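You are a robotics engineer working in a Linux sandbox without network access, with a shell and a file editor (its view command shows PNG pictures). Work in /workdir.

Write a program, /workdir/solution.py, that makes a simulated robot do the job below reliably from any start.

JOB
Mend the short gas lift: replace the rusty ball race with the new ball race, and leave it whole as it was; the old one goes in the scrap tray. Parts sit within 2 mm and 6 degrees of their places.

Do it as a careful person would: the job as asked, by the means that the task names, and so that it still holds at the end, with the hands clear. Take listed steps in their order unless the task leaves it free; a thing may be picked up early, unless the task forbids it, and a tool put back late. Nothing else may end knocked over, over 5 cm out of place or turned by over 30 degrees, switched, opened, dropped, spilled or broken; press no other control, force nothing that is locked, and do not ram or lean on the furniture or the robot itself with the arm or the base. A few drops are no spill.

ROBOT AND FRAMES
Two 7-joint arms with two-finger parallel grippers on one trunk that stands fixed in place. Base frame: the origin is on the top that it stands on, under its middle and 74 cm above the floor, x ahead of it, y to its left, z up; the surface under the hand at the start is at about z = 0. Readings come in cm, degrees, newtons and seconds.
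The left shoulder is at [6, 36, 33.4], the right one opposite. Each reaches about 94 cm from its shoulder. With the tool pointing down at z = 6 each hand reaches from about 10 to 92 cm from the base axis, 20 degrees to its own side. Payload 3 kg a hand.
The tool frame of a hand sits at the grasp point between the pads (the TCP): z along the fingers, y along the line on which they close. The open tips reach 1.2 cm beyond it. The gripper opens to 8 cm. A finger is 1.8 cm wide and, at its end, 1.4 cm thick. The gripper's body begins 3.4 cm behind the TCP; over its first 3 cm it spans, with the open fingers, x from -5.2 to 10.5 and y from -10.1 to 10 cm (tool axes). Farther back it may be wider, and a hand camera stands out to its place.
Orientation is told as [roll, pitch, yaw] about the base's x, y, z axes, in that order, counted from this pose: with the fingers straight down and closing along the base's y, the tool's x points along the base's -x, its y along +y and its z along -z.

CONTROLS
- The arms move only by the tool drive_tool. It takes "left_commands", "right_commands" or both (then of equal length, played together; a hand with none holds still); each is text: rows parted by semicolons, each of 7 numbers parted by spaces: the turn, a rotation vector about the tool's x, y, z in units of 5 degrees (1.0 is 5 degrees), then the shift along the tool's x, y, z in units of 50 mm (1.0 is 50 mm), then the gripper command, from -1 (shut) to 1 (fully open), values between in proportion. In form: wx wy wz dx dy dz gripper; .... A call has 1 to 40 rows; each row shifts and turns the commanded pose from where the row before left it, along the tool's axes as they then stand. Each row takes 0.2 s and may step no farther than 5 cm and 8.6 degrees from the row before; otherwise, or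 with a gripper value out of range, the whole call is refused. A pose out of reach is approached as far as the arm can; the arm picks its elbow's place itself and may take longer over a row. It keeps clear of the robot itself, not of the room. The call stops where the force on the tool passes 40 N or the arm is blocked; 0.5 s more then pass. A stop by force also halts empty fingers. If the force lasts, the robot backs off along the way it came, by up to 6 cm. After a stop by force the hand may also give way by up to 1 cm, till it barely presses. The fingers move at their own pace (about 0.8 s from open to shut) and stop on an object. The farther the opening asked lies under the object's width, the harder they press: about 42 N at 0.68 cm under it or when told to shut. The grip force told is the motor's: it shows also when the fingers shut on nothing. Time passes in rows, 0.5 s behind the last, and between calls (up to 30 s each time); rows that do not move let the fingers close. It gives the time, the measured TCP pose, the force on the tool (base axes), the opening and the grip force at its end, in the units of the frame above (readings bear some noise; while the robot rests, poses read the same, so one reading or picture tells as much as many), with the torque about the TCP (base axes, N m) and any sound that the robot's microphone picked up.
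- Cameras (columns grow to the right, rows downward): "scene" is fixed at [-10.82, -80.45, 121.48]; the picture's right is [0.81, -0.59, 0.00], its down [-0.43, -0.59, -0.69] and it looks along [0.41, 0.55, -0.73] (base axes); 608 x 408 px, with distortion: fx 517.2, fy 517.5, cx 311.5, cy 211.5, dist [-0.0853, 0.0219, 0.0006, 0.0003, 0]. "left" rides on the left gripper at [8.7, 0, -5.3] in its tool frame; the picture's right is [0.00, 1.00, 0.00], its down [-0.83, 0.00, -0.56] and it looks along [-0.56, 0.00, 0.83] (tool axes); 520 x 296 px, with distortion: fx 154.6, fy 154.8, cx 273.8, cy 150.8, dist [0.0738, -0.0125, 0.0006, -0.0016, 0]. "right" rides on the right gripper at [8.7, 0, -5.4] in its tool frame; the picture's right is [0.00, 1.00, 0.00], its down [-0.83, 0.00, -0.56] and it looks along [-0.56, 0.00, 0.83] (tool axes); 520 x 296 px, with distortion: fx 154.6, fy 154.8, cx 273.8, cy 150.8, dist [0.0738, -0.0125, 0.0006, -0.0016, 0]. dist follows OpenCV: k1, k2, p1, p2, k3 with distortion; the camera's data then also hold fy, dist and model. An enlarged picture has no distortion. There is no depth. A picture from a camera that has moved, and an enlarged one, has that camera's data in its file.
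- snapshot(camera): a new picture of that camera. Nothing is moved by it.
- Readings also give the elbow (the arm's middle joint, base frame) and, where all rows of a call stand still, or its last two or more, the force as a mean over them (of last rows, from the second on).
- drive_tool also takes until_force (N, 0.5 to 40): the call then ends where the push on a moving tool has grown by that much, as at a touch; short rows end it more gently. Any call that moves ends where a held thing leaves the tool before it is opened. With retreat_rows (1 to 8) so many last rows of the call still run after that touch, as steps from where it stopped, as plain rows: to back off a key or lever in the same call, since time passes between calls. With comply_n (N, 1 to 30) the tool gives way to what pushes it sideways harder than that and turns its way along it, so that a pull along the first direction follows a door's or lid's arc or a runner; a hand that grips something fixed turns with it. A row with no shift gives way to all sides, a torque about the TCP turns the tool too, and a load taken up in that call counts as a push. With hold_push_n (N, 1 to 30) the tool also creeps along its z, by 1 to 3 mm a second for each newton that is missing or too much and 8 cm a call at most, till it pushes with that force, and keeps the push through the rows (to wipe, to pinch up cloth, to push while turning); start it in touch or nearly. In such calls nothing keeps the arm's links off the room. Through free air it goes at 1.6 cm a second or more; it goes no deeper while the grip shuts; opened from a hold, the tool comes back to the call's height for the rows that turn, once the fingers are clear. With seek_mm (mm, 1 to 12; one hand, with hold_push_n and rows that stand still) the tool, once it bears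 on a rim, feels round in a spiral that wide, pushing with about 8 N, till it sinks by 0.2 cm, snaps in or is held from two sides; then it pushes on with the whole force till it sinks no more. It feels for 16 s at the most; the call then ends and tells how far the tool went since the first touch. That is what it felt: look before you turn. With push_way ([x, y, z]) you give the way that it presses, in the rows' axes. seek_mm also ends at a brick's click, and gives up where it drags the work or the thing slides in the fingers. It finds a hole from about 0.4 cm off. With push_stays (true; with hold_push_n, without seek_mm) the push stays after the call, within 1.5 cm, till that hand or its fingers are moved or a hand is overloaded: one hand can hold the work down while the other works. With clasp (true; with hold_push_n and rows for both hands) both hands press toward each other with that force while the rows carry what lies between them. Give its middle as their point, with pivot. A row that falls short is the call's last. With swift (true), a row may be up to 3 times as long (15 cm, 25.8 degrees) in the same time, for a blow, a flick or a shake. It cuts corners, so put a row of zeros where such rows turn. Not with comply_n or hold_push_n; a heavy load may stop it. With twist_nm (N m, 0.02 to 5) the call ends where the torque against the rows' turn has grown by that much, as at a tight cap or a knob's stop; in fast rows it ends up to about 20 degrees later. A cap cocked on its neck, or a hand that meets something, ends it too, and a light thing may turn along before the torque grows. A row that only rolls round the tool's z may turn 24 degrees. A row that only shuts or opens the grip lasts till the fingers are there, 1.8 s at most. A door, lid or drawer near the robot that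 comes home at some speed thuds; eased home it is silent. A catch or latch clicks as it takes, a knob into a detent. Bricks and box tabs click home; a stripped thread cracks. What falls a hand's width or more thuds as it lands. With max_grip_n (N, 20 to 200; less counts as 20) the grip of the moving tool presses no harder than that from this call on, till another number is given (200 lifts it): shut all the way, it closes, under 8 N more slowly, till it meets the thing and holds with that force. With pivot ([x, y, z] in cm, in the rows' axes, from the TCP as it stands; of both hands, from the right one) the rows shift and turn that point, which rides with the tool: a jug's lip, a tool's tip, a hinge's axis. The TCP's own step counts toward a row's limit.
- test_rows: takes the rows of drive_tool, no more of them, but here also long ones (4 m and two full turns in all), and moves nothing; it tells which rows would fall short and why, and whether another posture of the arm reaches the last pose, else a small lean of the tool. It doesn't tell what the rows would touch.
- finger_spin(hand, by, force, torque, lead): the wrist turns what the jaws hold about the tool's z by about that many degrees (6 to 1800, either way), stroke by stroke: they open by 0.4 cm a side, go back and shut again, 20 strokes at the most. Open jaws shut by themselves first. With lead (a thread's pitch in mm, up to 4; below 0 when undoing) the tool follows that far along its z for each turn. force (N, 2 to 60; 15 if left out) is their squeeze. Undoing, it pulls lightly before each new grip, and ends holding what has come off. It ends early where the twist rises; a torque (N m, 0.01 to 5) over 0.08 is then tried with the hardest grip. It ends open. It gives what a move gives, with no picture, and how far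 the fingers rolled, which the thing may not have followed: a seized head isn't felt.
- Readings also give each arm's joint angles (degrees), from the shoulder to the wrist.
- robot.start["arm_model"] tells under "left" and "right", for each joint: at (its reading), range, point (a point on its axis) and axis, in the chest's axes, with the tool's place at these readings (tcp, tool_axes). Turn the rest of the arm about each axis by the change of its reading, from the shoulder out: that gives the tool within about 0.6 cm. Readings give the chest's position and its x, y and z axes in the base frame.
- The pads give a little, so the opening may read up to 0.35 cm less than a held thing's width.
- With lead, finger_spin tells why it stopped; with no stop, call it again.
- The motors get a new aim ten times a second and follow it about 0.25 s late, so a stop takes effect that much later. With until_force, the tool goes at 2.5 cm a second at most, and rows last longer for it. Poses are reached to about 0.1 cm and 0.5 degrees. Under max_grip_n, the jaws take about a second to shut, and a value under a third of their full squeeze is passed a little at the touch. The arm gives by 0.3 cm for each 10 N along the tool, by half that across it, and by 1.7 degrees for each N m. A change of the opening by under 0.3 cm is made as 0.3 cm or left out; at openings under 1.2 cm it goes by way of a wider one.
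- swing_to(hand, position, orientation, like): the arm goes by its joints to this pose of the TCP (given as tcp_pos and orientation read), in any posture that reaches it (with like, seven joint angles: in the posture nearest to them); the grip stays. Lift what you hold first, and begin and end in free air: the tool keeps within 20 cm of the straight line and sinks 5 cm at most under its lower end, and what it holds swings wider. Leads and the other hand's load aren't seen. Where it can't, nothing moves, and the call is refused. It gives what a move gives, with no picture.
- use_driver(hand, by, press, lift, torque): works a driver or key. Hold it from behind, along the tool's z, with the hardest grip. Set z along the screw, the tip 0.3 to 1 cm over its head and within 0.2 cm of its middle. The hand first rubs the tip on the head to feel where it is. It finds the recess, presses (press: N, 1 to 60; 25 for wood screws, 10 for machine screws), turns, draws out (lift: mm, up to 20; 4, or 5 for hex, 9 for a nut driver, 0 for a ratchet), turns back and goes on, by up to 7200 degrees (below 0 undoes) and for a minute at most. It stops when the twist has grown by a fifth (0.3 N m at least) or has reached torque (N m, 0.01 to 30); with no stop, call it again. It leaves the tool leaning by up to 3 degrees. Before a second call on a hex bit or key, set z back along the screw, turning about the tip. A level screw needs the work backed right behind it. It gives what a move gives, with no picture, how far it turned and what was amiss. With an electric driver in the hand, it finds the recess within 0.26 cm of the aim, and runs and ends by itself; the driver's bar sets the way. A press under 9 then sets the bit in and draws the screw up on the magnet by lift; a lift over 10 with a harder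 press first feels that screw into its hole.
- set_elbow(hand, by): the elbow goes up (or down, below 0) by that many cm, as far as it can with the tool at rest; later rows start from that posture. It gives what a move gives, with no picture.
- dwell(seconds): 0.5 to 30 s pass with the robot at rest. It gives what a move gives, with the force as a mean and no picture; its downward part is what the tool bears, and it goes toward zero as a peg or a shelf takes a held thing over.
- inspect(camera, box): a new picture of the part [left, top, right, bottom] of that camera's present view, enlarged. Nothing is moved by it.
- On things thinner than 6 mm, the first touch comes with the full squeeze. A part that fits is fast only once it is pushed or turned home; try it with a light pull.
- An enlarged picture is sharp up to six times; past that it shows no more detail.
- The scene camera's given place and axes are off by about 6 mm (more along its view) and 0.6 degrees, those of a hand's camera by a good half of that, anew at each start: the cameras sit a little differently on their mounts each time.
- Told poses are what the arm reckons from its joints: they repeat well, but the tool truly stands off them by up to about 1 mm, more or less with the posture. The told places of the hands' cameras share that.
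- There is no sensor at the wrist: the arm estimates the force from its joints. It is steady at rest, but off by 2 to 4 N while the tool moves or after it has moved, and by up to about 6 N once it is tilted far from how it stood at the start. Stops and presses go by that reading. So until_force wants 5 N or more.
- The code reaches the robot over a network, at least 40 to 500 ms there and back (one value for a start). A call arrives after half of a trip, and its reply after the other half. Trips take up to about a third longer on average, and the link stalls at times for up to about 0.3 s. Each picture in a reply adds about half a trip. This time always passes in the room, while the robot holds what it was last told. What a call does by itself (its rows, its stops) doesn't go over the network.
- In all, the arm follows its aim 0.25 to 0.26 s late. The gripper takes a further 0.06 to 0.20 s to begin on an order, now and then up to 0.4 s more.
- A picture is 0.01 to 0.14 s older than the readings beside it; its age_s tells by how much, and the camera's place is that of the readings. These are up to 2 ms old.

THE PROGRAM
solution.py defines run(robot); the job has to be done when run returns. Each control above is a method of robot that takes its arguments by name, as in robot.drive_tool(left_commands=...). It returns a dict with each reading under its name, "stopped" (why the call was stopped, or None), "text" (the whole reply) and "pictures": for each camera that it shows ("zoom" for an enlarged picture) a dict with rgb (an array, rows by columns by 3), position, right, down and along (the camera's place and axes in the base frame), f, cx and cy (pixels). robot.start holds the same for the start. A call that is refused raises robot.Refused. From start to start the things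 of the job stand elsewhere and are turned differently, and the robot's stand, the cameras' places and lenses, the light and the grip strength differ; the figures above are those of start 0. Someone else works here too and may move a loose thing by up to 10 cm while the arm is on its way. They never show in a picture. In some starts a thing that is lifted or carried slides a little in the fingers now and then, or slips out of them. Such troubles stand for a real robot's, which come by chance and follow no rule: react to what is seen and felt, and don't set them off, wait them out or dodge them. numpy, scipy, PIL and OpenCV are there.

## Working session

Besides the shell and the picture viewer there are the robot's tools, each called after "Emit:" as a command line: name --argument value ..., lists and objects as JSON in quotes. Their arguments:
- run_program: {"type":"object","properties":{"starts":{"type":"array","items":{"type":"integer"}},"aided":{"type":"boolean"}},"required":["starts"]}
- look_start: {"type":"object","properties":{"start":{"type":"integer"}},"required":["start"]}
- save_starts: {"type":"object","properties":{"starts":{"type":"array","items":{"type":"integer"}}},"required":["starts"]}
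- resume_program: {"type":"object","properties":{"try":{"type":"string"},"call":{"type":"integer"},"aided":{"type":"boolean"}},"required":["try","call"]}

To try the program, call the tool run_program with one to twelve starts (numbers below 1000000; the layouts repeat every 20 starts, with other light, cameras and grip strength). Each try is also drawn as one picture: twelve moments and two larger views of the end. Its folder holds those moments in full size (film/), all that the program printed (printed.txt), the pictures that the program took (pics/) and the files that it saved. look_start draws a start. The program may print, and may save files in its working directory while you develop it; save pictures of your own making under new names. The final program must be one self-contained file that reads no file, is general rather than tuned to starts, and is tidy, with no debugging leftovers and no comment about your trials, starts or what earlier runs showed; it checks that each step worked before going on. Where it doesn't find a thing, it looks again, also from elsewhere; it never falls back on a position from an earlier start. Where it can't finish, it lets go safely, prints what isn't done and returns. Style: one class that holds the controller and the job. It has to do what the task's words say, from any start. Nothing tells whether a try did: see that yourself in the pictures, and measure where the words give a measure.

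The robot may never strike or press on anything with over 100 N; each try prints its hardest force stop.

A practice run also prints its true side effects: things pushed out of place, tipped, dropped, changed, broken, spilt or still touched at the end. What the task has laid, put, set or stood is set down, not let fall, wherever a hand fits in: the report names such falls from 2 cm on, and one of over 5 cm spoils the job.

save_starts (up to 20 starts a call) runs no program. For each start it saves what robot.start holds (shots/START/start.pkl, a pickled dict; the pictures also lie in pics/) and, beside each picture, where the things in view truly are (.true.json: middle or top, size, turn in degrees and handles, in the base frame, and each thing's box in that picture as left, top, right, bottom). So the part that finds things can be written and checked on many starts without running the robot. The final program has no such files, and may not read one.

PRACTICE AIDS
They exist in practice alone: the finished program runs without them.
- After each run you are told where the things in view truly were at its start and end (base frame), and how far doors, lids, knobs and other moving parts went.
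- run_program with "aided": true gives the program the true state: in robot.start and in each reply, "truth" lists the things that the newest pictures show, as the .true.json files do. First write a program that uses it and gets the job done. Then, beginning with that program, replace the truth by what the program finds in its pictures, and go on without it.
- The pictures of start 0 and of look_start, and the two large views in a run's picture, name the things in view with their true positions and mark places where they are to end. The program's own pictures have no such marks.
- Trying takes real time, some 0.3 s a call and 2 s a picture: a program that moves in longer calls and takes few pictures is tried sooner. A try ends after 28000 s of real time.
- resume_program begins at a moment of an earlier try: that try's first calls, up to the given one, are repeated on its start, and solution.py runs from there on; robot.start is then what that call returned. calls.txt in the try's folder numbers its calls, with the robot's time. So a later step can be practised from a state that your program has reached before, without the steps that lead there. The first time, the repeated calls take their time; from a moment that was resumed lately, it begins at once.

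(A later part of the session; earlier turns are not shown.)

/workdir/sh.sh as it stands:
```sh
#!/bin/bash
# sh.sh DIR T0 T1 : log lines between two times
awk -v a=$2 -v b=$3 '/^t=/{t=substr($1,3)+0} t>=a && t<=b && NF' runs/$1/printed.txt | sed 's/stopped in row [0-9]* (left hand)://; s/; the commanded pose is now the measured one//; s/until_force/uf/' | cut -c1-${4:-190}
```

```bash
cd /workdir && sed -n 420,800p job.py
```

```text
        They lie within `span` sideways and `rise` upward of the guessed (centre, axis) pairs.
        """
        matches = []
        others = [pose.centre for other, pose in self.places.items() if other not in (part, self.held, TRAY)]
        for centre, axis in guesses:
            sight = centre - view.eye
            step = 2.5 * np.linalg.norm(sight) / view.f
            sizes = (step, step, 2 * step * abs(sight[2]) / self.width(part))
            xs, ys, zs = [size * np.arange(-int(extent / size + 0.5), int(extent / size + 0.5) + 1)
                          for extent, size in zip((*np.broadcast_to(span, 2), rise), sizes)]
            shape = self.shape_of(view, part, centre, axis)
            sideways = np.stack(np.meshgrid(xs, ys, 0), -1).reshape(-1, 3)
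            for z in zs:
                shifts = sideways + z * sight / sight[2]
                scores = self.likeness(shape, part.colour, shifts)
                for taken in others if part is not TRAY else ():
                    scores[np.linalg.norm(centre + shifts - taken, axis=1) < 1.6] = 0
                matches.append((scores.max(), centre + shifts[scores.argmax()], axis))
        return sorted(matches, key=lambda match: -match[0])

    def fit(self, view, part, guesses, span, rise, loose=False):
        """The pose of a part near one of the guesses, or None; a loose part's axis is fitted too.

        Its merit is its likeness plus the share of its edges that were met.
        """
        best, stiffness = None, np.r_[0, 0, 1 / rise, [0.3 if loose else 100] * 3]
        starts = [match[1:] for match in self.match(view, part, guesses, span, rise)[:3] if match[0] > 0.15]
        starts += [(centre, -axis) for centre, axis in starts if part is TUBE and abs(axis[2]) < 0.7]
        for centre, axis in starts + guesses[:1] if starts else ():
            shape = self.shape_of(view, part, centre, axis)
            if len(shape.points) < 20:
                continue
            turn, shift, met = self.align([shape], centre, np.zeros(3), stiffness)
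            centre, axis = centre + shift, turn @ axis
            score = self.likeness(self.shape_of(view, part, centre, axis), part.colour, np.zeros((1, 3)))[0]
            in_range = min(abs(centre[2] - guess[2]) for guess, _ in guesses) < rise + 0.1
            if in_range and score > 0.2 and score + met > (best.merit if best else 0.85):
                best = SimpleNamespace(centre=centre, axis=axis, merit=score + met)
        return best

    def examine(self, part, guesses, span, rise, loose=False):
        """Fits a part that is in plain view in a new picture of it."""
        centre = guesses[0][0]
        view = self.look(centre, np.hypot(self.width(part), self.height(part)) / 2 + span)
        pose = self.fit(view, part, guesses, span, rise, loose)
        if not loose and not (pose and pose.merit > 1.35):  # a ring may lean on something
            leaning = [(centre, 0.8 * UP + 0.6 * heading) for heading in self.headings(45)]
            other = self.fit(view, part, [(centre, UP), *leaning], span, rise, loose=True)
            pose = other if other and other.merit > 1.5 else pose
        return pose if pose and pose.merit > (1.1 if part in BULKY else 1.0) else None

    def calibrate(self):
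        """Finds how the hand camera really sits from the finger pads, open and shut."""
        shapes = []
        for opening in (0, 8):
            self.set_opening(opening)
            tcp, axes = self.tool_pose()
            jaw = np.array([0, self.readings["left_grip_width"] / 2, 0])
            edges = np.add(PAD_EDGES, jaw)
            inside = np.concatenate([np.linspace(*edge, 8) - [0, 0.12, 0] for edge in edges[:2]])
            for side in (axes, axes * [1, -1, 1]):
                view = self.look(tcp + side @ (jaw + [0.4, 0.4, 0]), 2.2)
                outline = self.straight_edges(tcp + edges @ side.T, 0.045)
                shapes.append(self.shape(view, *outline, tcp + inside @ side.T))
        shifts = np.array(list(product(np.arange(-1.2, 1.21, 0.1), repeat=3)))
        scores = sum(self.likeness(shape, BLACK, shifts) for shape in shapes)
        turn, shift, met = self.align(shapes, view.eye, shifts[scores.argmax()],
                                      np.r_[0, 0, 0, 1.5, 1.5, 1.5], (10, 5, 3, 2))
        if met > 0.55:
            self.mount_turn, self.mount_shift = view.axes @ turn @ view.axes.T, view.axes @ shift
        return met > 0.55

    # -------------------------------------------------------------- finding

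    @staticmethod
    def headings(step, turn=360):
        """Level directions, those nearest to straight ahead first."""
        angles = np.radians(sorted(np.arange(-turn / 2, turn / 2, step), key=abs))
        return [np.array([np.cos(angle), np.sin(angle), 0]) for angle in angles]

    def rests(self, part, point, tilts=(0,)):
        """The (centre, axis) of each way in which a thing may rest on a point."""
        half = self.height(part) / 2
        if part is TRAY:
            return [(point + half * UP, heading) for heading in self.headings(7.5, 180)]
        if part is not TUBE:
            return [(point + half * UP, UP)]
        lying = [np.cos(tilt) * heading + np.sin(tilt) * UP
                 for tilt, heading in product(np.radians(tilts), self.headings(10))]
        return ([(point + half * UP, axis) for axis in (UP, -UP)]
                + [(point + (self.width(part) / 2 + half * abs(axis[2])) * UP, axis) for axis in lying])

    def spot(self, part, level, rise):
        """Looks for a thing that rests at about this level anywhere under the hand."""
        point, tried = np.r_[self.aim[:2] + [2, 0], level], []
        matches = self.match(self.look(point, 13), part, self.rests(part, point)[::2], (12, 20), rise)
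        for score, centre, _ in matches:
            if score > 0.1 and len(tried) < 3 and all(np.linalg.norm(centre - old) > 5 for old in tried):
                tried.append(centre)
                guesses = self.rests(part, np.r_[centre[:2], level], (0, 16, -16))
                pose = self.examine(part, guesses, 2, rise + 1, part in BULKY)
                if pose:
                    return pose
        return None

    def find(self, part):
        """Looks for a loose thing where it was last seen, then all over the bench."""
        lookouts = LOOKOUTS
        if part in self.places:
            last = self.places[part].centre[:2]
            if self.travel(last) and self.still_there(part):
                return self.places[part]
            lookouts = [last - [2, 0], *sorted(LOOKOUTS, key=lambda lookout: np.linalg.norm(lookout - last))]
        for lookout in lookouts:
            pose = self.travel(lookout) and self.spot(part, self.rod_tip[2] - LIFT_HEIGHT, 1)
            if pose:
                self.places[part] = pose
                return pose
        raise RuntimeError(f"the {part.name} was not found")

    def find_lift(self):
        calibrated = False
        for lookout in LOOKOUTS:
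            if self.swing(np.r_[lookout, LOOKOUT_HEIGHT]):
                calibrated = calibrated or self.calibrate()
                cap = calibrated and self.spot(CAP, LIFT_HEIGHT, 3)
                if cap:
                    self.rod_tip = cap.centre - (CAP.seat + self.height(CAP) / 2) * UP
                    return
        raise RuntimeError("the gas lift was not found")

    def seated(self, part):
        """The centre of a part that is in its place on the rod."""
        return self.rod_tip + (part.seat + self.height(part) / 2) * UP

    def top_part(self, stack):
        """How many of these parts a look shows to be on the rod, and the pose of the uppermost."""
        tolerance = 0.3 if self.rod_sightings else 1.2
        view = self.look(self.rod_tip - 1.5 * UP, 2.8 + tolerance)
        best, best_merit = (0, None), 0
        for count, part in enumerate(stack, 1):
            pose = self.fit(view, part, [(self.seated(part), UP)], tolerance, tolerance)
            if pose and np.linalg.norm(pose.centre - self.seated(part)) < 1.6 * tolerance:
                merit = pose.merit - 0.5 * (part is TUBE)  # the tube shows under other parts too
                if merit > best_merit:
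                    best, best_merit = (count, pose), merit
        return best

    def read_stack(self, stack):
        """Goes over the lift and tells its uppermost part, out of this stack, and that part's pose."""
        expected = min([len(stack)] + [index for index, part in enumerate(stack) if part in self.places])
        count, pose = 0, None
        for attempt, offset in enumerate(((0, 0, 0), (0, 0, 0), (-2, 2, 0), (2, -2, 0))):
            if attempt == 1:
                self.sweep_rod()
            self.travel(self.rod_tip + offset)
            count, pose = max((count, pose), self.top_part(stack), key=lambda sighting: sighting[0])
            if count >= expected:
                break
        if not count:
            raise RuntimeError("the parts on the rod could not be made out")
        self.places.pop(stack[count - 1], None)
        return stack[count - 1], pose

    # ------------------------------------------------------------ the bench

    def survey(self, target=None):
        """Maps the heights of the bench from one wide picture, leaving out the target thing."""
        view, level = self.look(), self.rod_tip[2] - LIFT_HEIGHT
        cells = np.dstack([BENCH, np.full(BENCH.shape[:2], level)])
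        pixels = self.project(view, cells)
        seen = self.in_frame(view, cells) & (pixels[..., 1] < view.middle[1] + 0.3 * view.f)
        colours = self.sample(view.colours, pixels)
        board, on_board = self.map_board(colours, seen & (BENCH[..., 0] < self.rod_tip[0] + BOARD_AHEAD))
        on_table, walls = self.map_table(colours, seen & ~board)
        if target:
            reach = np.hypot(self.width(target), self.height(target)) / 2 + 0.6
            seen &= self.distances(self.places[target].centre) > reach
        things = seen & np.where(board, on_board, on_table)
        heights = 2 * things * cv2.dilate(self.depth_in(things), np.ones((5, 5)))  # as high as wide
        self.floor = np.where(seen, level * board, np.nan)
        self.relief = np.maximum(np.where(board, level + np.minimum(heights, 2.1), heights), walls)
        if target is not TRAY:
            self.map_tray(self.places[TRAY], level)
        self.map_tower(self.rod_tip, CLAMP_RADIUS, level + CLAMP_HEIGHT)
        self.map_tower(self.rod_tip, 2 if TUBE in self.places else 2.9, self.rod_tip[2] + 2)
        for part, pose in self.places.items():
            if part not in (target, self.held, TRAY):
                margin = 1.2 if part is TUBE else 0.3
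                top = pose.centre[2] + self.height(part) / 2
                self.map_tower(pose.centre, self.width(part) / 2 + margin, top + margin)

    def map_board(self, colours, seen):
        """The cells that the kit's board covers, and those where it is not bare."""
        board = np.zeros(seen.shape, np.uint8)
        wood = seen & self.is_colour(colours, WOOD) & (colours[..., 1] - colours[..., 2] > 0.25)
        if wood.sum() < 300:
            return board > 0, seen
        brightness, red, blue = cv2.split(colours - np.median(colours[wood], axis=0))
        bare = seen & (np.abs(red - blue) < 0.13) & (brightness > -0.7)
        _, labels, stats, _ = cv2.connectedComponentsWithStats(bare.astype(np.uint8))
        areas = stats[1:, cv2.CC_STAT_AREA]
        pieces = np.isin(labels, 1 + np.nonzero(areas > 0.2 * areas.max())[0])
        cv2.fillConvexPoly(board, cv2.convexHull(cv2.findNonZero(pieces.astype(np.uint8))), 1)
        return board > 0, ~bare

    def map_table(self, colours, seen):
        """The cells where the dark table is not bare, and the heights of the walls and the leaflet."""
        darker = seen & (colours[..., 0] < np.median(colours[seen][:, 0]))
        contrast = colours - np.median(colours[darker], axis=0)
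        things = seen & np.any(np.abs(contrast) > (0.7, 0.2, 0.2), axis=-1)
        bright = seen & (contrast[..., 0] > 0.33)
        bright_behind, seen_behind = (np.cumsum(mask[::-1], axis=0)[::-1] for mask in (bright, seen))
        upright = (bright & (bright_behind > 0.25 * seen_behind) & (BENCH[..., 0] > 20)).astype(np.uint8)
        upright = cv2.morphologyEx(upright, cv2.MORPH_OPEN, np.ones((3, 9), np.uint8))
        upright = cv2.morphologyEx(upright, cv2.MORPH_CLOSE, np.ones((1, 21), np.uint8))
        slopes = np.where((BENCH > OPEN_SPACE + 12).any(axis=-1), 50, 1.4)  # the leaflet leans back
        return things, CELL * np.cumsum(slopes * np.maximum.accumulate(upright), axis=0)

    def map_tray(self, pose, level):
        offsets = (BENCH - pose.centre[:2]) @ np.transpose([pose.axis[:2], np.cross(UP, pose.axis)[:2]])
        outside = np.max(np.abs(offsets) - np.array([self.width(TRAY), TRAY_WIDTH]) / 2, axis=-1)
        self.relief[outside < 0.3] = level + self.height(TRAY) + 0.5
        self.relief[outside < -0.7] = level + TRAY_FLOOR

    def map_tower(self, centre, radius, top):
        near = self.distances(centre) < radius
        self.relief[near] = np.maximum(self.relief[near], top)

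    @staticmethod
    def depth_in(mask):
        """How far each cell of the map lies inside a mask."""
        return CELL * cv2.distanceTransform(mask.astype(np.uint8), cv2.DIST_L2, 5)

    @staticmethod
    def distances(point):
        return np.linalg.norm(BENCH - point[:2], axis=-1)

    def sunk(self, points):
        """How far, in all, points lie under the heights of the map; infinite if one lies deep."""
        cells = np.rint((points[:, :2] - BENCH[0, 0]) / CELL).astype(int)
        heights = self.relief[tuple(np.clip(cells, 0, np.array(self.relief.shape) - 1).T)]
        depths = np.maximum(heights - points[:, 2] - 0.5, 0)
        return depths.sum() if depths.max() < 3 else np.inf

    def crowding(self, position, axes, opening, limit=np.inf):
        """How far hand and wrist would run into things at a pose; infinite if it cannot be used."""
        fingers = [(x, side * (opening / 2 + y), z) for x in (-FINGER_WIDTH / 2, FINGER_WIDTH / 2) for side in (1, -1)
                   for y, z in ((0.2, TIP), (1.4, TIP), (2, -0.7), (2.8, -2.3))]
        overlap = self.sunk(position + np.r_[HAND_BODY, fingers] @ axes.T)
        failed = any(np.linalg.norm(position - place) < 2 and np.abs(axes - turned).max() < 0.4
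                     for place, turned in self.failed_poses)
        if failed or overlap >= limit:
            return np.inf
        for height in np.linspace(self.travel_height(axes), position[2], 3):
            angles = self.posture(np.r_[position[:2], height], axes)
            if angles is None:
                return np.inf
        joints = self.arm_pose(angles)[2]
        (elbow, _), (wrist, hinge) = joints[3], joints[5]
        balls = np.array([position - 26 * axes[:, 2], wrist, wrist + 7 * hinge,
                          (2 * wrist + elbow) / 3 + 4 * hinge])
        under = np.array([(x, y, -np.sqrt(37 - x * x - y * y))
                          for x, y in product(range(-6, 7, 2), repeat=2) if x * x + y * y < 37])
        straight_wrist = angles[5] < (2 if abs(angles[4]) < 10 else 15)  # awkward, and feels force badly
        return overlap + self.sunk((balls[:, None] + under).reshape(-1, 3)) + straight_wrist

    def roomiest(self, point, poses, opening, least=np.inf):
        """The first pose with most room, of (axes, TCP from the point) pairs; None if none will do."""
        best = None
        for pose in poses:
            crowding = self.crowding(point + pose[1], pose[0], opening, least)
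            if crowding < least:
                best, least = pose, crowding
        return best

    def free_place(self, radius, near, options, keep_off=()):
        """The bare spot nearest to `near`, best on the board, where one of the options has room.

        An option is a list of hand poses, each the tool's axes and the TCP from the spot.
        Gives the spot and the option's first pose.
        """
        room = sum(self.depth_in((self.floor == level) & (self.relief == self.floor))
                   for level in (0, np.nanmax(self.floor)))
        cost = self.distances(near) + 25 * (self.floor == 0)
        left, right = (self.robot.start["arm_model"][hand]["point"][0] for hand in ("left", "right"))
        usable = (room > radius) & (self.distances(left) < 72)
        for centre, distance in [(left, 32), (right, 32), *keep_off]:
            usable &= self.distances(centre) > distance
        tried = np.zeros_like(usable)
        for cell in np.argwhere(usable)[np.argsort(cost[usable])]:
            if not tried[tuple(cell)]:
                spot = np.r_[BENCH[tuple(cell)], self.floor[tuple(cell)]]
                tried |= self.distances(spot) < 1.1
                for poses in options:
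                    if all(self.crowding(spot + reach, axes, self.width(self.held) + 1.2, 0.1) < 0.1
                           for axes, reach in poses):
                        return spot, poses[0]
        raise RuntimeError(f"there is no room to put the {self.held.name} down")

    # ------------------------------------------------------------- handling

    def holding(self):
        """Whether a part is still between the fingers; a lost one is expected under the hand."""
        if self.held and self.readings["left_grip_width"] < self.width(self.held) - 0.65:
            self.set_opening(0)
            if self.readings["left_grip_width"] < 0.1:
                print(f"The {self.held.name} has slipped out of the fingers.")
                self.expect(self.held, np.r_[self.aim[:2], self.rod_tip[2] - LIFT_HEIGHT])
                self.held = None
        return self.held is not None

    def expect(self, part, point):
        """Notes that a part should stand on a point."""
        self.places[part] = SimpleNamespace(centre=point + self.height(part) / 2 * UP, axis=UP)

    def release(self, opening):
        self.held = None
        self.set_opening(opening)

    def feel_down(self, target):
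        """Goes over a point and gently down to it; gives how far short of it the hand stopped."""
        self.move(np.r_[target[:2], self.aim[2]], speed=4)
        if self.move(target + 0.4 * UP, speed=2.5, guard=8):
            self.move(target, speed=0.7, guard=8)
        return self.tool_pose()[0][2] - target[2]

    def grasp(self, part, target, play=0):
        """Comes down on a part and shuts the fingers at the TCP `target`, or at a touch within `play` of it."""
        if self.feel_down(target - play * UP) > (0.8 if part is TUBE else 0.3) + 1.5 * play:
            return False
        self.set_opening(0)
        if not -0.65 < self.readings["left_grip_width"] - self.width(part) < 0.15:
            self.set_opening(self.width(part) + 1.2)
            return False
        self.held = part
        return True

    def close_in(self, part, axes, reach, hidden=False):
        """Brings the hand down to just over a loose part, looking at it again on the way.

        False if the hand fell short or the part was not seen, unless that may be hidden.
        """
        gaps = {TUBE: (11, 4.5), TRAY: (11,)}.get(part, (9, 2.5 + self.height(part) / 2))
        return self.travel(self.places[part].centre + reach, axes) and all(
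            self.move(self.places[part].centre + reach + gap * UP, guard=10)
            and (self.still_there(part) or hidden) for gap in gaps)

    def pick_up(self, part, axes, reach, opening, hidden=False):
        """Grips a loose part with the TCP at `reach` from its centre; by feel if it may be hidden."""
        self.set_opening(opening)
        over = self.close_in(part, axes, reach, hidden)
        target = self.places[part].centre + reach
        if not (over and self.grasp(part, target, 0.4 if hidden else 0)):
            self.failed_poses.append((target, axes))
        return self.held is part

    def set_down(self, target):
        """Lowers the held part until it rests, with the TCP at about `target`, and lets go."""
        guard = 10 if self.aim_axes[2, 2] > -0.95 else None
        sag = 3.5 if self.held is TUBE else 1.5  # how far it may have slid down in the fingers
        touched = self.move(target + (sag + 0.5) * UP, guard=guard) and not self.move(target - UP, speed=1, guard=6)
        if not (self.holding() and touched) or self.aim[2] > target[2] + sag:
            return False
        self.release(self.width(self.held) + 1)
        self.move_to_height(self.aim[2] + 4.5, speed=5)
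        return True

    def upright_reach(self, part):
        """From under a standing part to the TCP that holds it."""
        return (TIP + (part.grip if part in (TUBE, CAP) else 0.03)) * UP

    def keep_off(self, part):
        """The (centre, distance) pairs that a parked part has to keep to leave the others free."""
        return [(pose.centre, 18 if part is TUBE and other in (TRAY, NEW_RACE, UPPER_WASHER)
                 else (self.width(part) + self.width(other)) / 2 + 2)
                for other, pose in self.places.items() if other is not part]

    def put_away(self, radius, options):
        """Carries the held part to a free spot and sets it down there; False if that failed."""
        part = self.held
```

```bash
cd /workdir && sed -n 800,1152p job.py; ls runs/042_start280/pics | tail -12; cat dbg.py
```

```text
        part = self.held
        near = self.rod_tip + (TUBE_PLACE if part is TUBE else RING_PLACE)
        spot, (axes, reach) = self.free_place(radius, near, options, self.keep_off(part))
        if self.travel(spot + reach, axes) and self.holding() and self.set_down(spot + reach):
            self.expect(part, spot)
            return True
        if self.holding():
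            self.failed_poses.append((spot + reach, axes))
        return False

    def park(self):
        """Stands the held part on a free spot; False if it is not seen standing there."""
        part = self.held
        for _ in range(4):
            self.travel(self.aim)
            self.survey()
            if self.put_away(self.width(part) / 2 + 0.8, [[(DOWNWARD, self.upright_reach(part))]]):
                return self.still_there(part)
            if not self.held:
                return False
        raise RuntimeError(f"the {part.name} could not be set down")

    def still_there(self, part):
        """Looks whether a thing is about where it was, and notes its exact pose."""
        last, bulky = self.places[part], part in BULKY
        pose = self.examine(part, [(last.centre, last.axis)], 1.5, 2 if bulky else 1, bulky)
        self.places[part] = pose or last
        return pose is not None

    @staticmethod
    def leaning(side, toward, lean):
        """The tool's axes for coming from a side, the hand leaning one way and its camera the other."""
        cos, sin = np.cos(np.radians(lean)), np.sin(np.radians(lean))
        x, z = sin * side - cos * toward, -cos * side - sin * toward
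        return np.column_stack([x, np.cross(z, x), z])

    def top_grips(self, part, lean=0, along=0):
        """The tool's axes, and the TCP from a part's centre, to take it from above at each heading.

        The lowest corners of leaning fingertips meet its middle; else the place `along` them does.
        """
        tips = self.upright_reach(part) - (self.height(part) / 2 + TIP) * UP
        contact = [along - FINGER_WIDTH / 2 * np.sign(lean), 0, TIP]
        turns = [self.leaning(UP, heading, lean) for heading in self.headings(15)]
        return [(axes, tips - axes @ contact, lean) for axes in turns]

    def shift_held(self, radius, grips, next_grips, lift):
        """Sets the held part down by one of the grips, where the next grip will have room too."""
        options = [[(axes, reach + lift * UP) for axes, reach, _ in pair] for pair in zip(grips, next_grips)]
        if not any(self.put_away(radius, options) or not self.held for _ in range(4)):
            raise RuntimeError(f"the {self.held.name} could not be set down")

    def free_ring(self, part):
        """Picks up a ring that is hemmed in or lies askew as best it can, and lays it in the open."""
        pose, opening = self.places[part], self.width(part) + 0.8
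        grips = [grip for along in (0, 0.5, -0.5) for grip in self.top_grips(part, 0, along)]
        grips += [grip for lean in (20, -20, 40, -30, 50, -35, -42, 60) for grip in self.top_grips(part, lean)]
        best = self.roomiest(pose.centre, [grip for grip in grips if abs(grip[0][:, 1] @ pose.axis) < 0.2], opening)
        if best is None:
            raise RuntimeError(f"the hand cannot get to the {part.name}")
        axes, reach, lean = best
        if self.pick_up(part, axes, reach, opening, hidden=True):
            self.shift_held(self.width(part) / 2 + 1.3, self.top_grips(part, np.clip(lean, -25, 45)),
                            self.top_grips(part), self.height(part) / 2)

    def roll_tube(self):
        """Rolls the fallen tube toward the open bench with the shut fingertips."""
        pose = self.places[TUBE]
        across = np.cross(UP, pose.axis) / np.hypot(*pose.axis[:2])
        ways = sorted((across, -across), key=lambda way: way @ (pose.centre - self.rod_tip - TUBE_PLACE))
        poses = []
        for way, along, lean, flip in product(ways, (0, 3.5, -3.5), (20, 35, 45), (-1, 1)):
            axes = self.leaning(UP, way, lean)
            touch = self.width(TUBE) / 2 * UP - 0.6 * way + along * pose.axis
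            poses.append((axes * [flip, flip, 1], touch - axes @ [-FINGER_WIDTH / 2, 0, TIP], way))
        best = abs(pose.axis[2]) < 0.7 and self.roomiest(pose.centre, poses, 0)
        if not best:
            raise RuntimeError(f"the hand cannot get to the {TUBE.name}")
        axes, reach, way = best
        self.set_opening(0)
        if self.close_in(TUBE, axes, reach):
            self.move(self.places[TUBE].centre + reach - 0.8 * UP, speed=1, guard=6)
            self.move(self.aim + 6 * way, speed=12)
            self.places[TUBE].centre += 6 * way
        else:
            self.failed_poses.append((pose.centre + reach, axes))

    def tube_grip(self, axis, side, end, lean):
        """The tool's axes, and the TCP from the tube's centre, to grip it leaning toward an end."""
        return self.leaning(side, end * axis, lean), (3.0 * end if lean else 0) * axis + 0.5 * side, lean

    def tube_grips(self, axis):
        """The ways to take the tube from a side, those from which it can be stood up first."""
        if abs(axis[2]) > 0.7:
            end = np.sign(axis[2])
            return [self.tube_grip(end * UP, side, end, 45) for side in self.headings(30)]
        over = (UP - axis[2] * axis) / np.hypot(*axis[:2])
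        sides = Rotation.from_rotvec(np.outer((0, 20, -20), axis), degrees=True).apply(over)
        return [self.tube_grip(axis, side, end, lean)
                for end, lean in ((1, 45), (1, 0), (-1, 0), (-1, 45)) for side in sides]

    def turn_tube(self):
        """Brings a fallen or hemmed-in tube a step nearer to standing free on its open end."""
        pose, half = self.places[TUBE], self.height(TUBE) / 2
        best = self.roomiest(pose.centre, self.tube_grips(pose.axis), 7)
        if best is None:
            return self.roll_tube()
        axes, reach, lean = best
        if not self.pick_up(TUBE, axes, reach, 7):
            return
        end = -np.sign(axes[:, 0] @ self.places[TUBE].axis)
        if (end, lean) == (1, 45):
            sides = self.headings(30)
            self.shift_held(3.3, [self.tube_grip(UP, side, 1, 45) for side in sides],
                            self.top_grips(TUBE)[:1] * len(sides), half)
        else:
            grips, next_grips = ([self.tube_grip(axis, UP, *way) for axis in self.headings(30)]
                                 for way in ((end, lean), (1, 45)))
            self.shift_held(half + 1, grips, next_grips, self.width(TUBE) / 2)

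    def fetch(self, part):
        """Finds a loose part and picks it up upright, with the hand turned so that it has room."""
        opening = self.width(part) + 1.2
        for _ in range(16):
            pose = self.find(part)
            self.travel(pose.centre)
            self.survey(part)
            grips = self.top_grips(part) if pose.axis[2] > 0.9 else []
            best = self.roomiest(pose.centre, grips, opening, np.inf if part is TUBE else 1.5)
            if best:
                return self.pick_up(part, *best[:2], opening)
            if part is TUBE:
                self.turn_tube()
            else:
                self.free_ring(part)
        raise RuntimeError(f"the {part.name} could not be picked up")

    def repark(self, part):
        """Moves a loose part to a spot where it is out of the way."""
        if not any(self.fetch(part) and self.park() for _ in range(4)):
            raise RuntimeError(f"the {part.name} could not be parked")

    # -------------------------------------------------------------- the rod

    def take_off(self, part, trim):
        """Grips the uppermost part, `trim` higher than usual, and lifts it off the rod."""
        self.set_opening(self.width(part) + 1.2)
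        target = self.rod_tip + (part.seat + part.grip + trim + TIP) * UP
        if self.grasp(part, target):
            self.move_to_height(target[2] + 2.15, speed=1.5 if part is CAP else 4)
            if part is TUBE:
                self.rock()
            self.move_to_height(self.travel_height(DOWNWARD) + (3.5 if part is TUBE else 0))
        return self.holding()

    def came_alone(self):
        """Whether what lay under the part that was just lifted is still on the rod."""
        stack = WORN[:WORN.index(self.held)]
        return self.top_part(stack)[0] in (len(stack), 0)

    def sweep_rod(self):
        """Runs the nearly shut fingers down along the rod, so that a ring that hangs on it drops."""
        self.set_opening(1.4)
        if self.travel(self.rod_tip):
            self.feel_down(self.seated(LOWER_WASHER) + TIP * UP)

    def rock(self):
        """Rocks the half-lifted tube a little, so that a washer that clings in it stays on the rod."""
        rows = [np.r_[angle, 0, 0, 0, 0, 0] for angle in (1.25, 1.25, -2.5, -2.5, 1.25, 1.25)]
        self.drive(rows, pivot=[0, 0, 8.5])

    def held_offset(self):
        """The held part's centre from the TCP, in line with its hole; None if it sits too crooked."""
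        part, tcp = self.held, self.tool_pose()[0]
        centre = tcp - self.upright_reach(part) + self.height(part) / 2 * UP
        sags, leans = ((0, 1, 2), (0, 3, -3)) if part is TUBE else ((0,), (0, 10, -10))
        guesses = [(centre - sag * UP, Rotation.from_euler("y", lean, degrees=True).apply(UP))
                   for sag, lean in product(sags, leans)]
        pose = self.examine(part, guesses, 1.2, 0.8 if part is TUBE else 0.3, loose=True)
        if not pose or np.degrees(np.arccos(pose.axis[2])) > (2 if part is TUBE else 12):
            return None
        to_hole = self.height(part) / (2 if part is TUBE else -2)
        return pose.centre + to_hole * (pose.axis - UP) - tcp

    def thread(self):
        """Lowers the held part over the rod onto its seat and lets go of it there."""
        part, self.snapped = self.held, False
        for _ in range(3):
            offset = self.held_offset() if self.travel(self.rod_tip) and self.holding() else None
            if offset is None:
                return False
            target = self.seated(part) - offset
            self.move(np.r_[target[:2], target[2] - part.seat + 0.8], speed=4)
            if self.slide_down(target):
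                if part is CAP:
                    self.press_home()
                self.release(self.width(part) + 1.2)
                self.back_off()
                self.places.pop(part, None)
                return True
        return False

    def slide_down(self, target):
        """Pushes the held part down the rod, harder each time that it sticks; True once it is seated."""
        for force in (6, 9, 12, 15):
            self.move(target - 0.5 * UP, speed=2.5 if self.held is TUBE else 1.5, guard=force)
            if not self.holding():
                return False
            if self.tool_pose()[0][2] < target[2] + 0.3:
                return True
        return False

    def press_home(self):
        """Presses the cap down until it is heard to snap on."""
        for force in (14, 20, 25, 30):
            if not self.snapped:
                self.drive([np.zeros(6)] * 6, hold_push_n=force)

    def back_off(self):
        self.move_to_height(self.aim[2] + 3.5, speed=5)
        self.aim = self.tool_pose()[0]

    # -------------------------------------------------------------- the job

    def get_ready(self):
        self.stow_right_hand()
        self.find_lift()
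        self.find(NEW_RACE)
        self.find(TRAY)

    def remove(self, part):
        """Takes the uppermost part off the rod and, unless it is the rusty race, parks it."""
        trim = 0
        for attempt in range(6):
            if not self.take_off(part, trim):
                trim -= 0.05
            elif attempt < 3 and not self.came_alone():
                print(f"More than the {part.name} came off the rod; putting it back.")
                self.thread()
                trim += 0.07
            if self.holding() and (part is OLD_RACE or self.park()):
                return
            if self.read_stack(WORN)[0] is not part:
                if part is TUBE:
                    self.repark(TUBE)
                return
        raise RuntimeError(f"the {part.name} could not be taken off the rod")

    def strip(self):
        """Takes everything over the lower thrust washer off the rod, ending with the rusty race."""
        for part in WORN[:0:-1]:
            top, pose = self.read_stack(WORN)
            if top is part:
                self.rod_sightings.append(self.rod_tip + pose.centre - self.seated(part))
                self.rod_tip = np.median(self.rod_sightings, axis=0)
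                self.remove(part)
            elif (part, top) == (UPPER_WASHER, OLD_RACE):
                print(f"The {part.name} has gone with the tube; uncovering it.")
                self.expect(part, self.places[TUBE].centre - self.height(TUBE) / 2 * UP)
                self.repark(TUBE)
            else:
                raise RuntimeError(f"the {top.name} is uppermost, not the {part.name}")

    def in_tray(self):
        """Looks whether the rusty race lies in the tray."""
        race, tray = self.find(OLD_RACE), self.find(TRAY)
        offset = race.centre - tray.centre
        return (abs(offset @ tray.axis) < self.width(TRAY) / 2 - 1
                and abs(offset @ np.cross(UP, tray.axis)) < TRAY_WIDTH / 2 - 1)

    def lay_in_tray(self):
        """Lays the held rusty race in the middle of the tray, the fingers opening along its length."""
        tray = self.find(TRAY)
        self.survey(TRAY)
        floor = (TRAY_FLOOR - self.height(TRAY) / 2) * UP
        reach, opening = floor + self.upright_reach(OLD_RACE), self.width(OLD_RACE) + 1
        poses = [(self.leaning(UP, heading, 0), reach) for heading in self.headings(15)
                 if abs(heading @ tray.axis) < 0.5]
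        best = self.roomiest(tray.centre, poses, opening)
        if best is None:
            raise RuntimeError("the hand cannot get into the tray")
        axes = best[0]
        if not self.close_in(TRAY, axes, reach):
            self.failed_poses.append((tray.centre + reach, axes))
        elif self.holding() and self.set_down(self.places[TRAY].centre + reach):
            self.expect(OLD_RACE, self.places[TRAY].centre + floor)
            self.scrapped = True

    def scrap(self):
        """Sees to it that the rusty race is set down in the scrap tray and lies there."""
        for attempt in range(10):
            if self.holding():
                self.lay_in_tray()
            elif not self.scrapped and self.read_stack(WORN)[0] is OLD_RACE:
                self.remove(OLD_RACE)
            elif self.in_tray() and (self.scrapped or attempt > 4):
                return
            else:
                self.fetch(OLD_RACE)
        raise RuntimeError("the rusty race could not be laid in the tray")

    def build(self):
        """Puts the new race and all that belongs over it on the rod."""
        for _ in range(24):
            top, _ = self.read_stack(MENDED)
            if top is CAP:
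                return
            if self.fetch(MENDED[MENDED.index(top) + 1]) and not self.thread():
                if self.holding():
                    self.park()
                else:
                    self.sweep_rod()
        raise RuntimeError("the lift could not be put together")

    def secure_cap(self):
        """Presses the cap on with the fingertips if it has not been heard to snap on yet."""
        if not self.snapped:
            self.sweep_rod()
            self.press_home()
            self.back_off()
        if not self.snapped:
            raise RuntimeError("the cap was not heard to snap on")

    def withdraw(self):
        """Sets down whatever is still held and takes the hand clear of the work."""
        try:
            if self.holding():
                self.park()
        except (RuntimeError, self.robot.Refused):
            self.move_to_height(0, speed=2.5, guard=6)
            self.release(8)
        self.move_to_height(LOOKOUT_HEIGHT)

    def run(self):
        steps = [("find the lift, the new race and the tray", self.get_ready),
                 ("take the lift apart", self.strip),
                 ("put the rusty race in the scrap tray", self.scrap),
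                 ("put the lift together with the new race", self.build),
                 ("press the cap home", self.secure_cap),
                 ("check that the rusty race is still in the tray", self.scrap)]
        try:
            while steps:
                steps[0][1]()
                print(f"Done: {steps.pop(0)[0]}.")
        except (RuntimeError, self.robot.Refused) as trouble:
            print(f"Stopping, as {trouble}.")
            for name, _ in steps:
                print(f"Not done: {name}.")
        self.withdraw()


def run(robot):
    GasLiftJob(robot).run()
302_zoom.json
302_zoom.png
304_zoom.json
304_zoom.png
313_zoom.json
313_zoom.png
321_zoom.json
321_zoom.png
324_zoom.json
324_zoom.png
325_zoom.json
325_zoom.png


# ---- practice harness (never part of the final program) ----
import time as _time
np.set_printoptions(suppress=True)
class Debug(GasLiftJob):
    n = 0
    def log(self, *a):
        print('t=%.1f' % self.readings['time'], *a)
    def call(self, control, **k):
        try: r = super().call(control, **k)
        except self.robot.Refused as e:
            self.log('REFUSED', control, np.round(k.get('position', 0), 1), np.round(k.get('orientation', 0)), e); raise
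        self.calls = getattr(self, 'calls', 0) + 1
        if control != 'inspect':
            L = self.readings; hd = [l for l in r['text'].split('\n') if l.startswith('heard')]
            st = (r.get('stopped') or ''); st = 'TOUCH' if "row's line" in st else st[:130]
            self.log('#%d' % self.calls, control[:5], L['left_tcp_pos'], L['left_orientation'], 'F', L['left_wrist_force'], 'w', L['left_grip_width'], 'q', *np.round(L['left_joint angles']).astype(int), {a: b for a, b in k.items() if a in ('until_force', 'hold_push_n')} or '', st, *hd)
        return r
    def develop(self, p):
        v = super().develop(p); self.n += 1; v.n = self.n; v.rgb = p['rgb']
        import pickle
        pickle.dump(dict({k: x for k, x in p.items() if k != 'rgb'}, mount=(self.mount_turn, self.mount_shift), truth=self.readings.get('truth'), tcp=self.readings['left_tcp_pos'], ori=self.readings['left_orientation'], w=self.readings['left_grip_width']), open('v%03d.pkl' % self.n, 'wb'))
        cv2.imwrite('v%03d.png' % self.n, p['rgb'][:, :, ::-1]); return v
    def true(self, part, near):
        name = part.name.replace('upper ', '').replace('lower ', '')
        c = sorted([t for t in self.readings.get('truth') or [] if t['name'] == name], key=lambda t: np.linalg.norm(t['centre'] - near))
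        return c[0] if c else None
    def align(self, *a, **k):
        r = super().align(*a, **k); self.met = r[2]; return r
    def match(self, view, part, guesses, span, rise):
        t = _time.time(); R = super().match(view, part, guesses, span, rise); r = R[0]; self.score = r[0]; self.met = -1
        if np.ndim(span): self.log('  scan v%03d' % view.n, part.name, round(r[0], 2), r[1].round(1), r[2].round(2), '%.1fs' % (_time.time() - t))
        return R
    def fit(self, view, part, guesses, span, rise, loose=False):
        p = super().fit(view, part, guesses, span, rise, loose)
        import pickle
        with open('fits.pkl', 'ab') as f: pickle.dump((view.n, part.name, guesses, span, rise, loose, p and p.centre), f)
        if p:
            t = self.true(part, p.centre)
            self.log('  fit v%03d' % view.n, part.name, p.centre.round(2), p.axis.round(3) if loose else '', 'merit %.2f met %.2f' % (p.merit, self.met), 'ERR %s tilt %s' % ((p.centre - t['centre']).round(2), t['tilt']) if t else '')
        elif self.score >= 0.2 or span > 0.3: self.log('  nofit v%03d' % view.n, part.name, 'score %.2f met %.2f' % (self.score, self.met))
        return p
    def roll_tube(self):
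        self.log('ROLL'); super().roll_tube()
    def free_ring(self, part):
        self.log('FREE', part.name); super().free_ring(part)
    def roomiest(self, point, poses, opening, least=np.inf):
        b = super().roomiest(point, poses, opening, least)
        c = b and self.crowding(point + b[1], b[0], opening)
        if b is None or c > 0: self.log('  ROOM', b and ('%.2f' % c, 'x', b[0][:, 0].round(2), 'reach', b[1].round(2)), 'at', point.round(1))
        return b
    def sweep_rod(self):
        self.log('SWEEP'); super().sweep_rod()
    def survey(self, target=None):
        super().survey(target)
        im = np.dstack([np.clip(self.relief, 0, 10) * 25, np.nan_to_num(self.floor, nan=-0.4) * 100 + 60, np.clip(self.relief, 0, 25) * 10]).clip(0, 255).astype(np.uint8)
        cv2.imwrite('map%03d.png' % self.n, im)
    def calibrate(self):
        r = super().calibrate(); self.log('  calibrated', r, round(self.met, 2), self.mount_shift.round(2)); return r
def run(robot):
    try:
        Debug(robot).run()
    except Exception:
        import traceback; print(traceback.format_exc())
    print('\n' * 2600)
```

```bash
cd /workdir && cat mont.py | head -30; for s in 280 295; do ./sh.sh 042_start$s 470 600 170 2>/dev/null | grep -E "fit|heard|Done" | tail -12; echo; done; ls runs/042_start295/pics | tail -10
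```

```text
import sys,cv2,numpy as np
def mont(out,files,cols=3,scale=1.0,label=True):
    ims=[cv2.imread(f) if isinstance(f,str) else f for f in files]
    if scale!=1: ims=[cv2.resize(i,None,fx=scale,fy=scale,interpolation=cv2.INTER_CUBIC if scale>1 else cv2.INTER_AREA) for i in ims]
    H=max(i.shape[0] for i in ims);W=max(i.shape[1] for i in ims)
    rows=-(-len(ims)//cols); M=np.zeros((rows*H,cols*W,3),np.uint8)
    for k,i in enumerate(ims):
        y,x=k//cols*H,k%cols*W; M[y:y+i.shape[0],x:x+i.shape[1]]=i
        if label and isinstance(files[k],str): cv2.putText(M,files[k].split('/')[-1][:-4],(x+3,y+14),0,0.5,(0,255,255),1)
    cv2.imwrite(out,M)
if __name__=='__main__':
    mont(sys.argv[1],sys.argv[4:],int(sys.argv[2]),float(sys.argv[3]))
t=480.6   fit v069 retaining cap [25.64 -2.06  1.27]  merit 1.72 met 0.98 ERR [ 0.24  0.04 -0.43] tilt 0
t=491.1   fit v071 retaining cap [25.54 -2.05  1.5 ]  merit 1.64 met 0.91 ERR [ 0.14  0.05 -0.2 ] tilt 0
t=495.2   fit v072 retaining cap [25.48 -2.03  1.59]  merit 1.46 met 0.82 ERR [ 0.08  0.07 -0.11] tilt 0
t=509.3   fit v073 retaining cap [ 32.15 -21.95  26.12] [-0.008 -0.004  1.   ] merit 1.41 met 0.80 ERR [ 0.15  0.05 -0.08] tilt 0
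t=516.5 #273 drive [32.02, -22.01, 22.57] [-0.1, -0.2, 0.1] F [-0.9, 4.7, 14.5] w 2.3 q 63 21 3 106 -2 53 67 {'hold_push_n': 14}  heard: snap
t=523.1   fit v074 outer tube [ 32.09 -21.96  15.48]  merit 0.90 met 0.60 ERR [ 0.09  0.04 -0.02] tilt 0
t=523.1   fit v074 retaining cap [ 32.12 -21.98  21.98]  merit 1.57 met 0.96 ERR [ 0.12  0.02 -0.02] tilt 0
Done: put the lift together with the new race.
Done: press the cap home.
t=526.3   fit v075 rusty ball race [35.37  0.02  1.92]  merit 1.42 met 0.87 ERR [0.07 0.02 0.32] tilt 0
t=526.3   fit v076 scrap tray [35.51  0.01  1.63] [ 0.002 -1.     0.004] merit 1.60 met 0.97 ERR [ 0.51  0.01 -0.57] tilt 0
Done: check that the rusty race is still in the tray.

t=474.8 #275 drive [32.09, -17.0, 22.72] [0.0, -0.3, 0.0] F [-1.0, 5.1, 19.5] w 2.3 q 62 14 2 116 -1 49 64 {'hold_push_n': 20}  heard: snap
t=480.4   fit v074 outer tube [ 32.06 -16.98  15.42]  merit 0.96 met 0.61 ERR [ 0.06  0.02 -0.08] tilt 0
t=480.4   fit v074 retaining cap [ 32.09 -16.99  21.91]  merit 1.65 met 0.94 ERR [ 0.09  0.01 -0.09] tilt 0
Done: put the lift together with the new race.
Done: press the cap home.
t=483.4   fit v075 rusty ball race [24.8   5.87  1.94]  merit 1.54 met 0.85 ERR [0.   0.07 0.34] tilt 0
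t=485.1   fit v076 scrap tray [25.32  5.68  1.6 ] [ 0.15   0.989 -0.011] merit 1.77 met 1.00 ERR [ 0.42 -0.02 -0.6 ] tilt 0
Done: check that the rusty race is still in the tray.

304_zoom.json
304_zoom.png
313_zoom.json
313_zoom.png
322_zoom.json
322_zoom.png
324_zoom.json
324_zoom.png
326_zoom.json
326_zoom.png
```

```bash
cd /workdir && awk 'length>105{print FILENAME": "FNR": "length}' job.py | wc -l; awk 'length>108{print FNR": "length": "$0}' job.py; python - <<'E'
import ast,re
src=open('job.py').read(); t=ast.parse(src)
names=[n.id for s in t.body if isinstance(s,ast.Assign) for tt in s.targets for n in ast.walk(tt) if isinstance(n,ast.Name)]
for n in names:
    c=len(re.findall(r'\b'+n+r'\b',src))
    if c<2: print('unused const',n)
cls=[s for s in t.body if isinstance(s,ast.ClassDef)][0]
for f in cls.body:
    if isinstance(f,ast.FunctionDef):
        c=len(re.findall(r'\b'+f.name+r'\b',src))
        if c<2: print('unused',f.name)
        if not ast.get_docstring(f): print('nodoc',f.name,f.end_lineno-f.lineno+1)
print(len([f for f in cls.body if isinstance(f,ast.FunctionDef)]))
E
python -m pyflakes job.py 2>&1 | head; python -m pycodestyle --version 2>&1 | head -1
```

```text
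14
219: 111:             if not (self.move_to_height(min(self.aim[2] + 2, height), speed=5) and self.move(risen, speed=15)):
385: 109:         clarity = is_edge * here / (here + 4 * shape.view.grain + 0.05) * np.exp(-(offsets / reach) ** 2 / 2)
423: 109:         others = [pose.centre for other, pose in self.places.items() if other not in (part, self.held, TRAY)]
532: 109:             lookouts = [last - [2, 0], *sorted(LOOKOUTS, key=lambda lookout: np.linalg.norm(lookout - last))]
667: 118:         fingers = [(x, side * (opening / 2 + y), z) for x in (-FINGER_WIDTH / 2, FINGER_WIDTH / 2) for side in (1, -1)
748: 112:         """Comes down on a part and shuts the fingers at the TCP `target`, or at a touch within `play` of it."""
781: 116:         touched = self.move(target + (sag + 0.5) * UP, guard=guard) and not self.move(target - UP, speed=1, guard=6)
848: 109:         options = [[(axes, reach + lift * UP) for axes, reach, _ in pair] for pair in zip(grips, next_grips)]
856: 111:         grips += [grip for lean in (20, -20, 40, -30, 50, -35, -42, 60) for grip in self.top_grips(part, lean)]
857: 116:         best = self.roomiest(pose.centre, [grip for grip in grips if abs(grip[0][:, 1] @ pose.axis) < 0.2], opening)
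unused __init__
nodoc __init__ 13
nodoc call 5
nodoc pose_in 3
nodoc tool_pose 2
nodoc move_to_height 2
nodoc set_opening 3
nodoc stow_right_hand 4
nodoc project 3
nodoc in_frame 3
nodoc is_colour 3
nodoc height 2
nodoc width 2
nodoc shape_of 4
nodoc find_lift 10
nodoc map_tray 5
nodoc map_tower 3
nodoc distances 2
nodoc release 3
nodoc back_off 3
nodoc get_ready 5
nodoc run 16
96
python3.13: No module named pyflakes
python3.13: No module named pycodestyle
```

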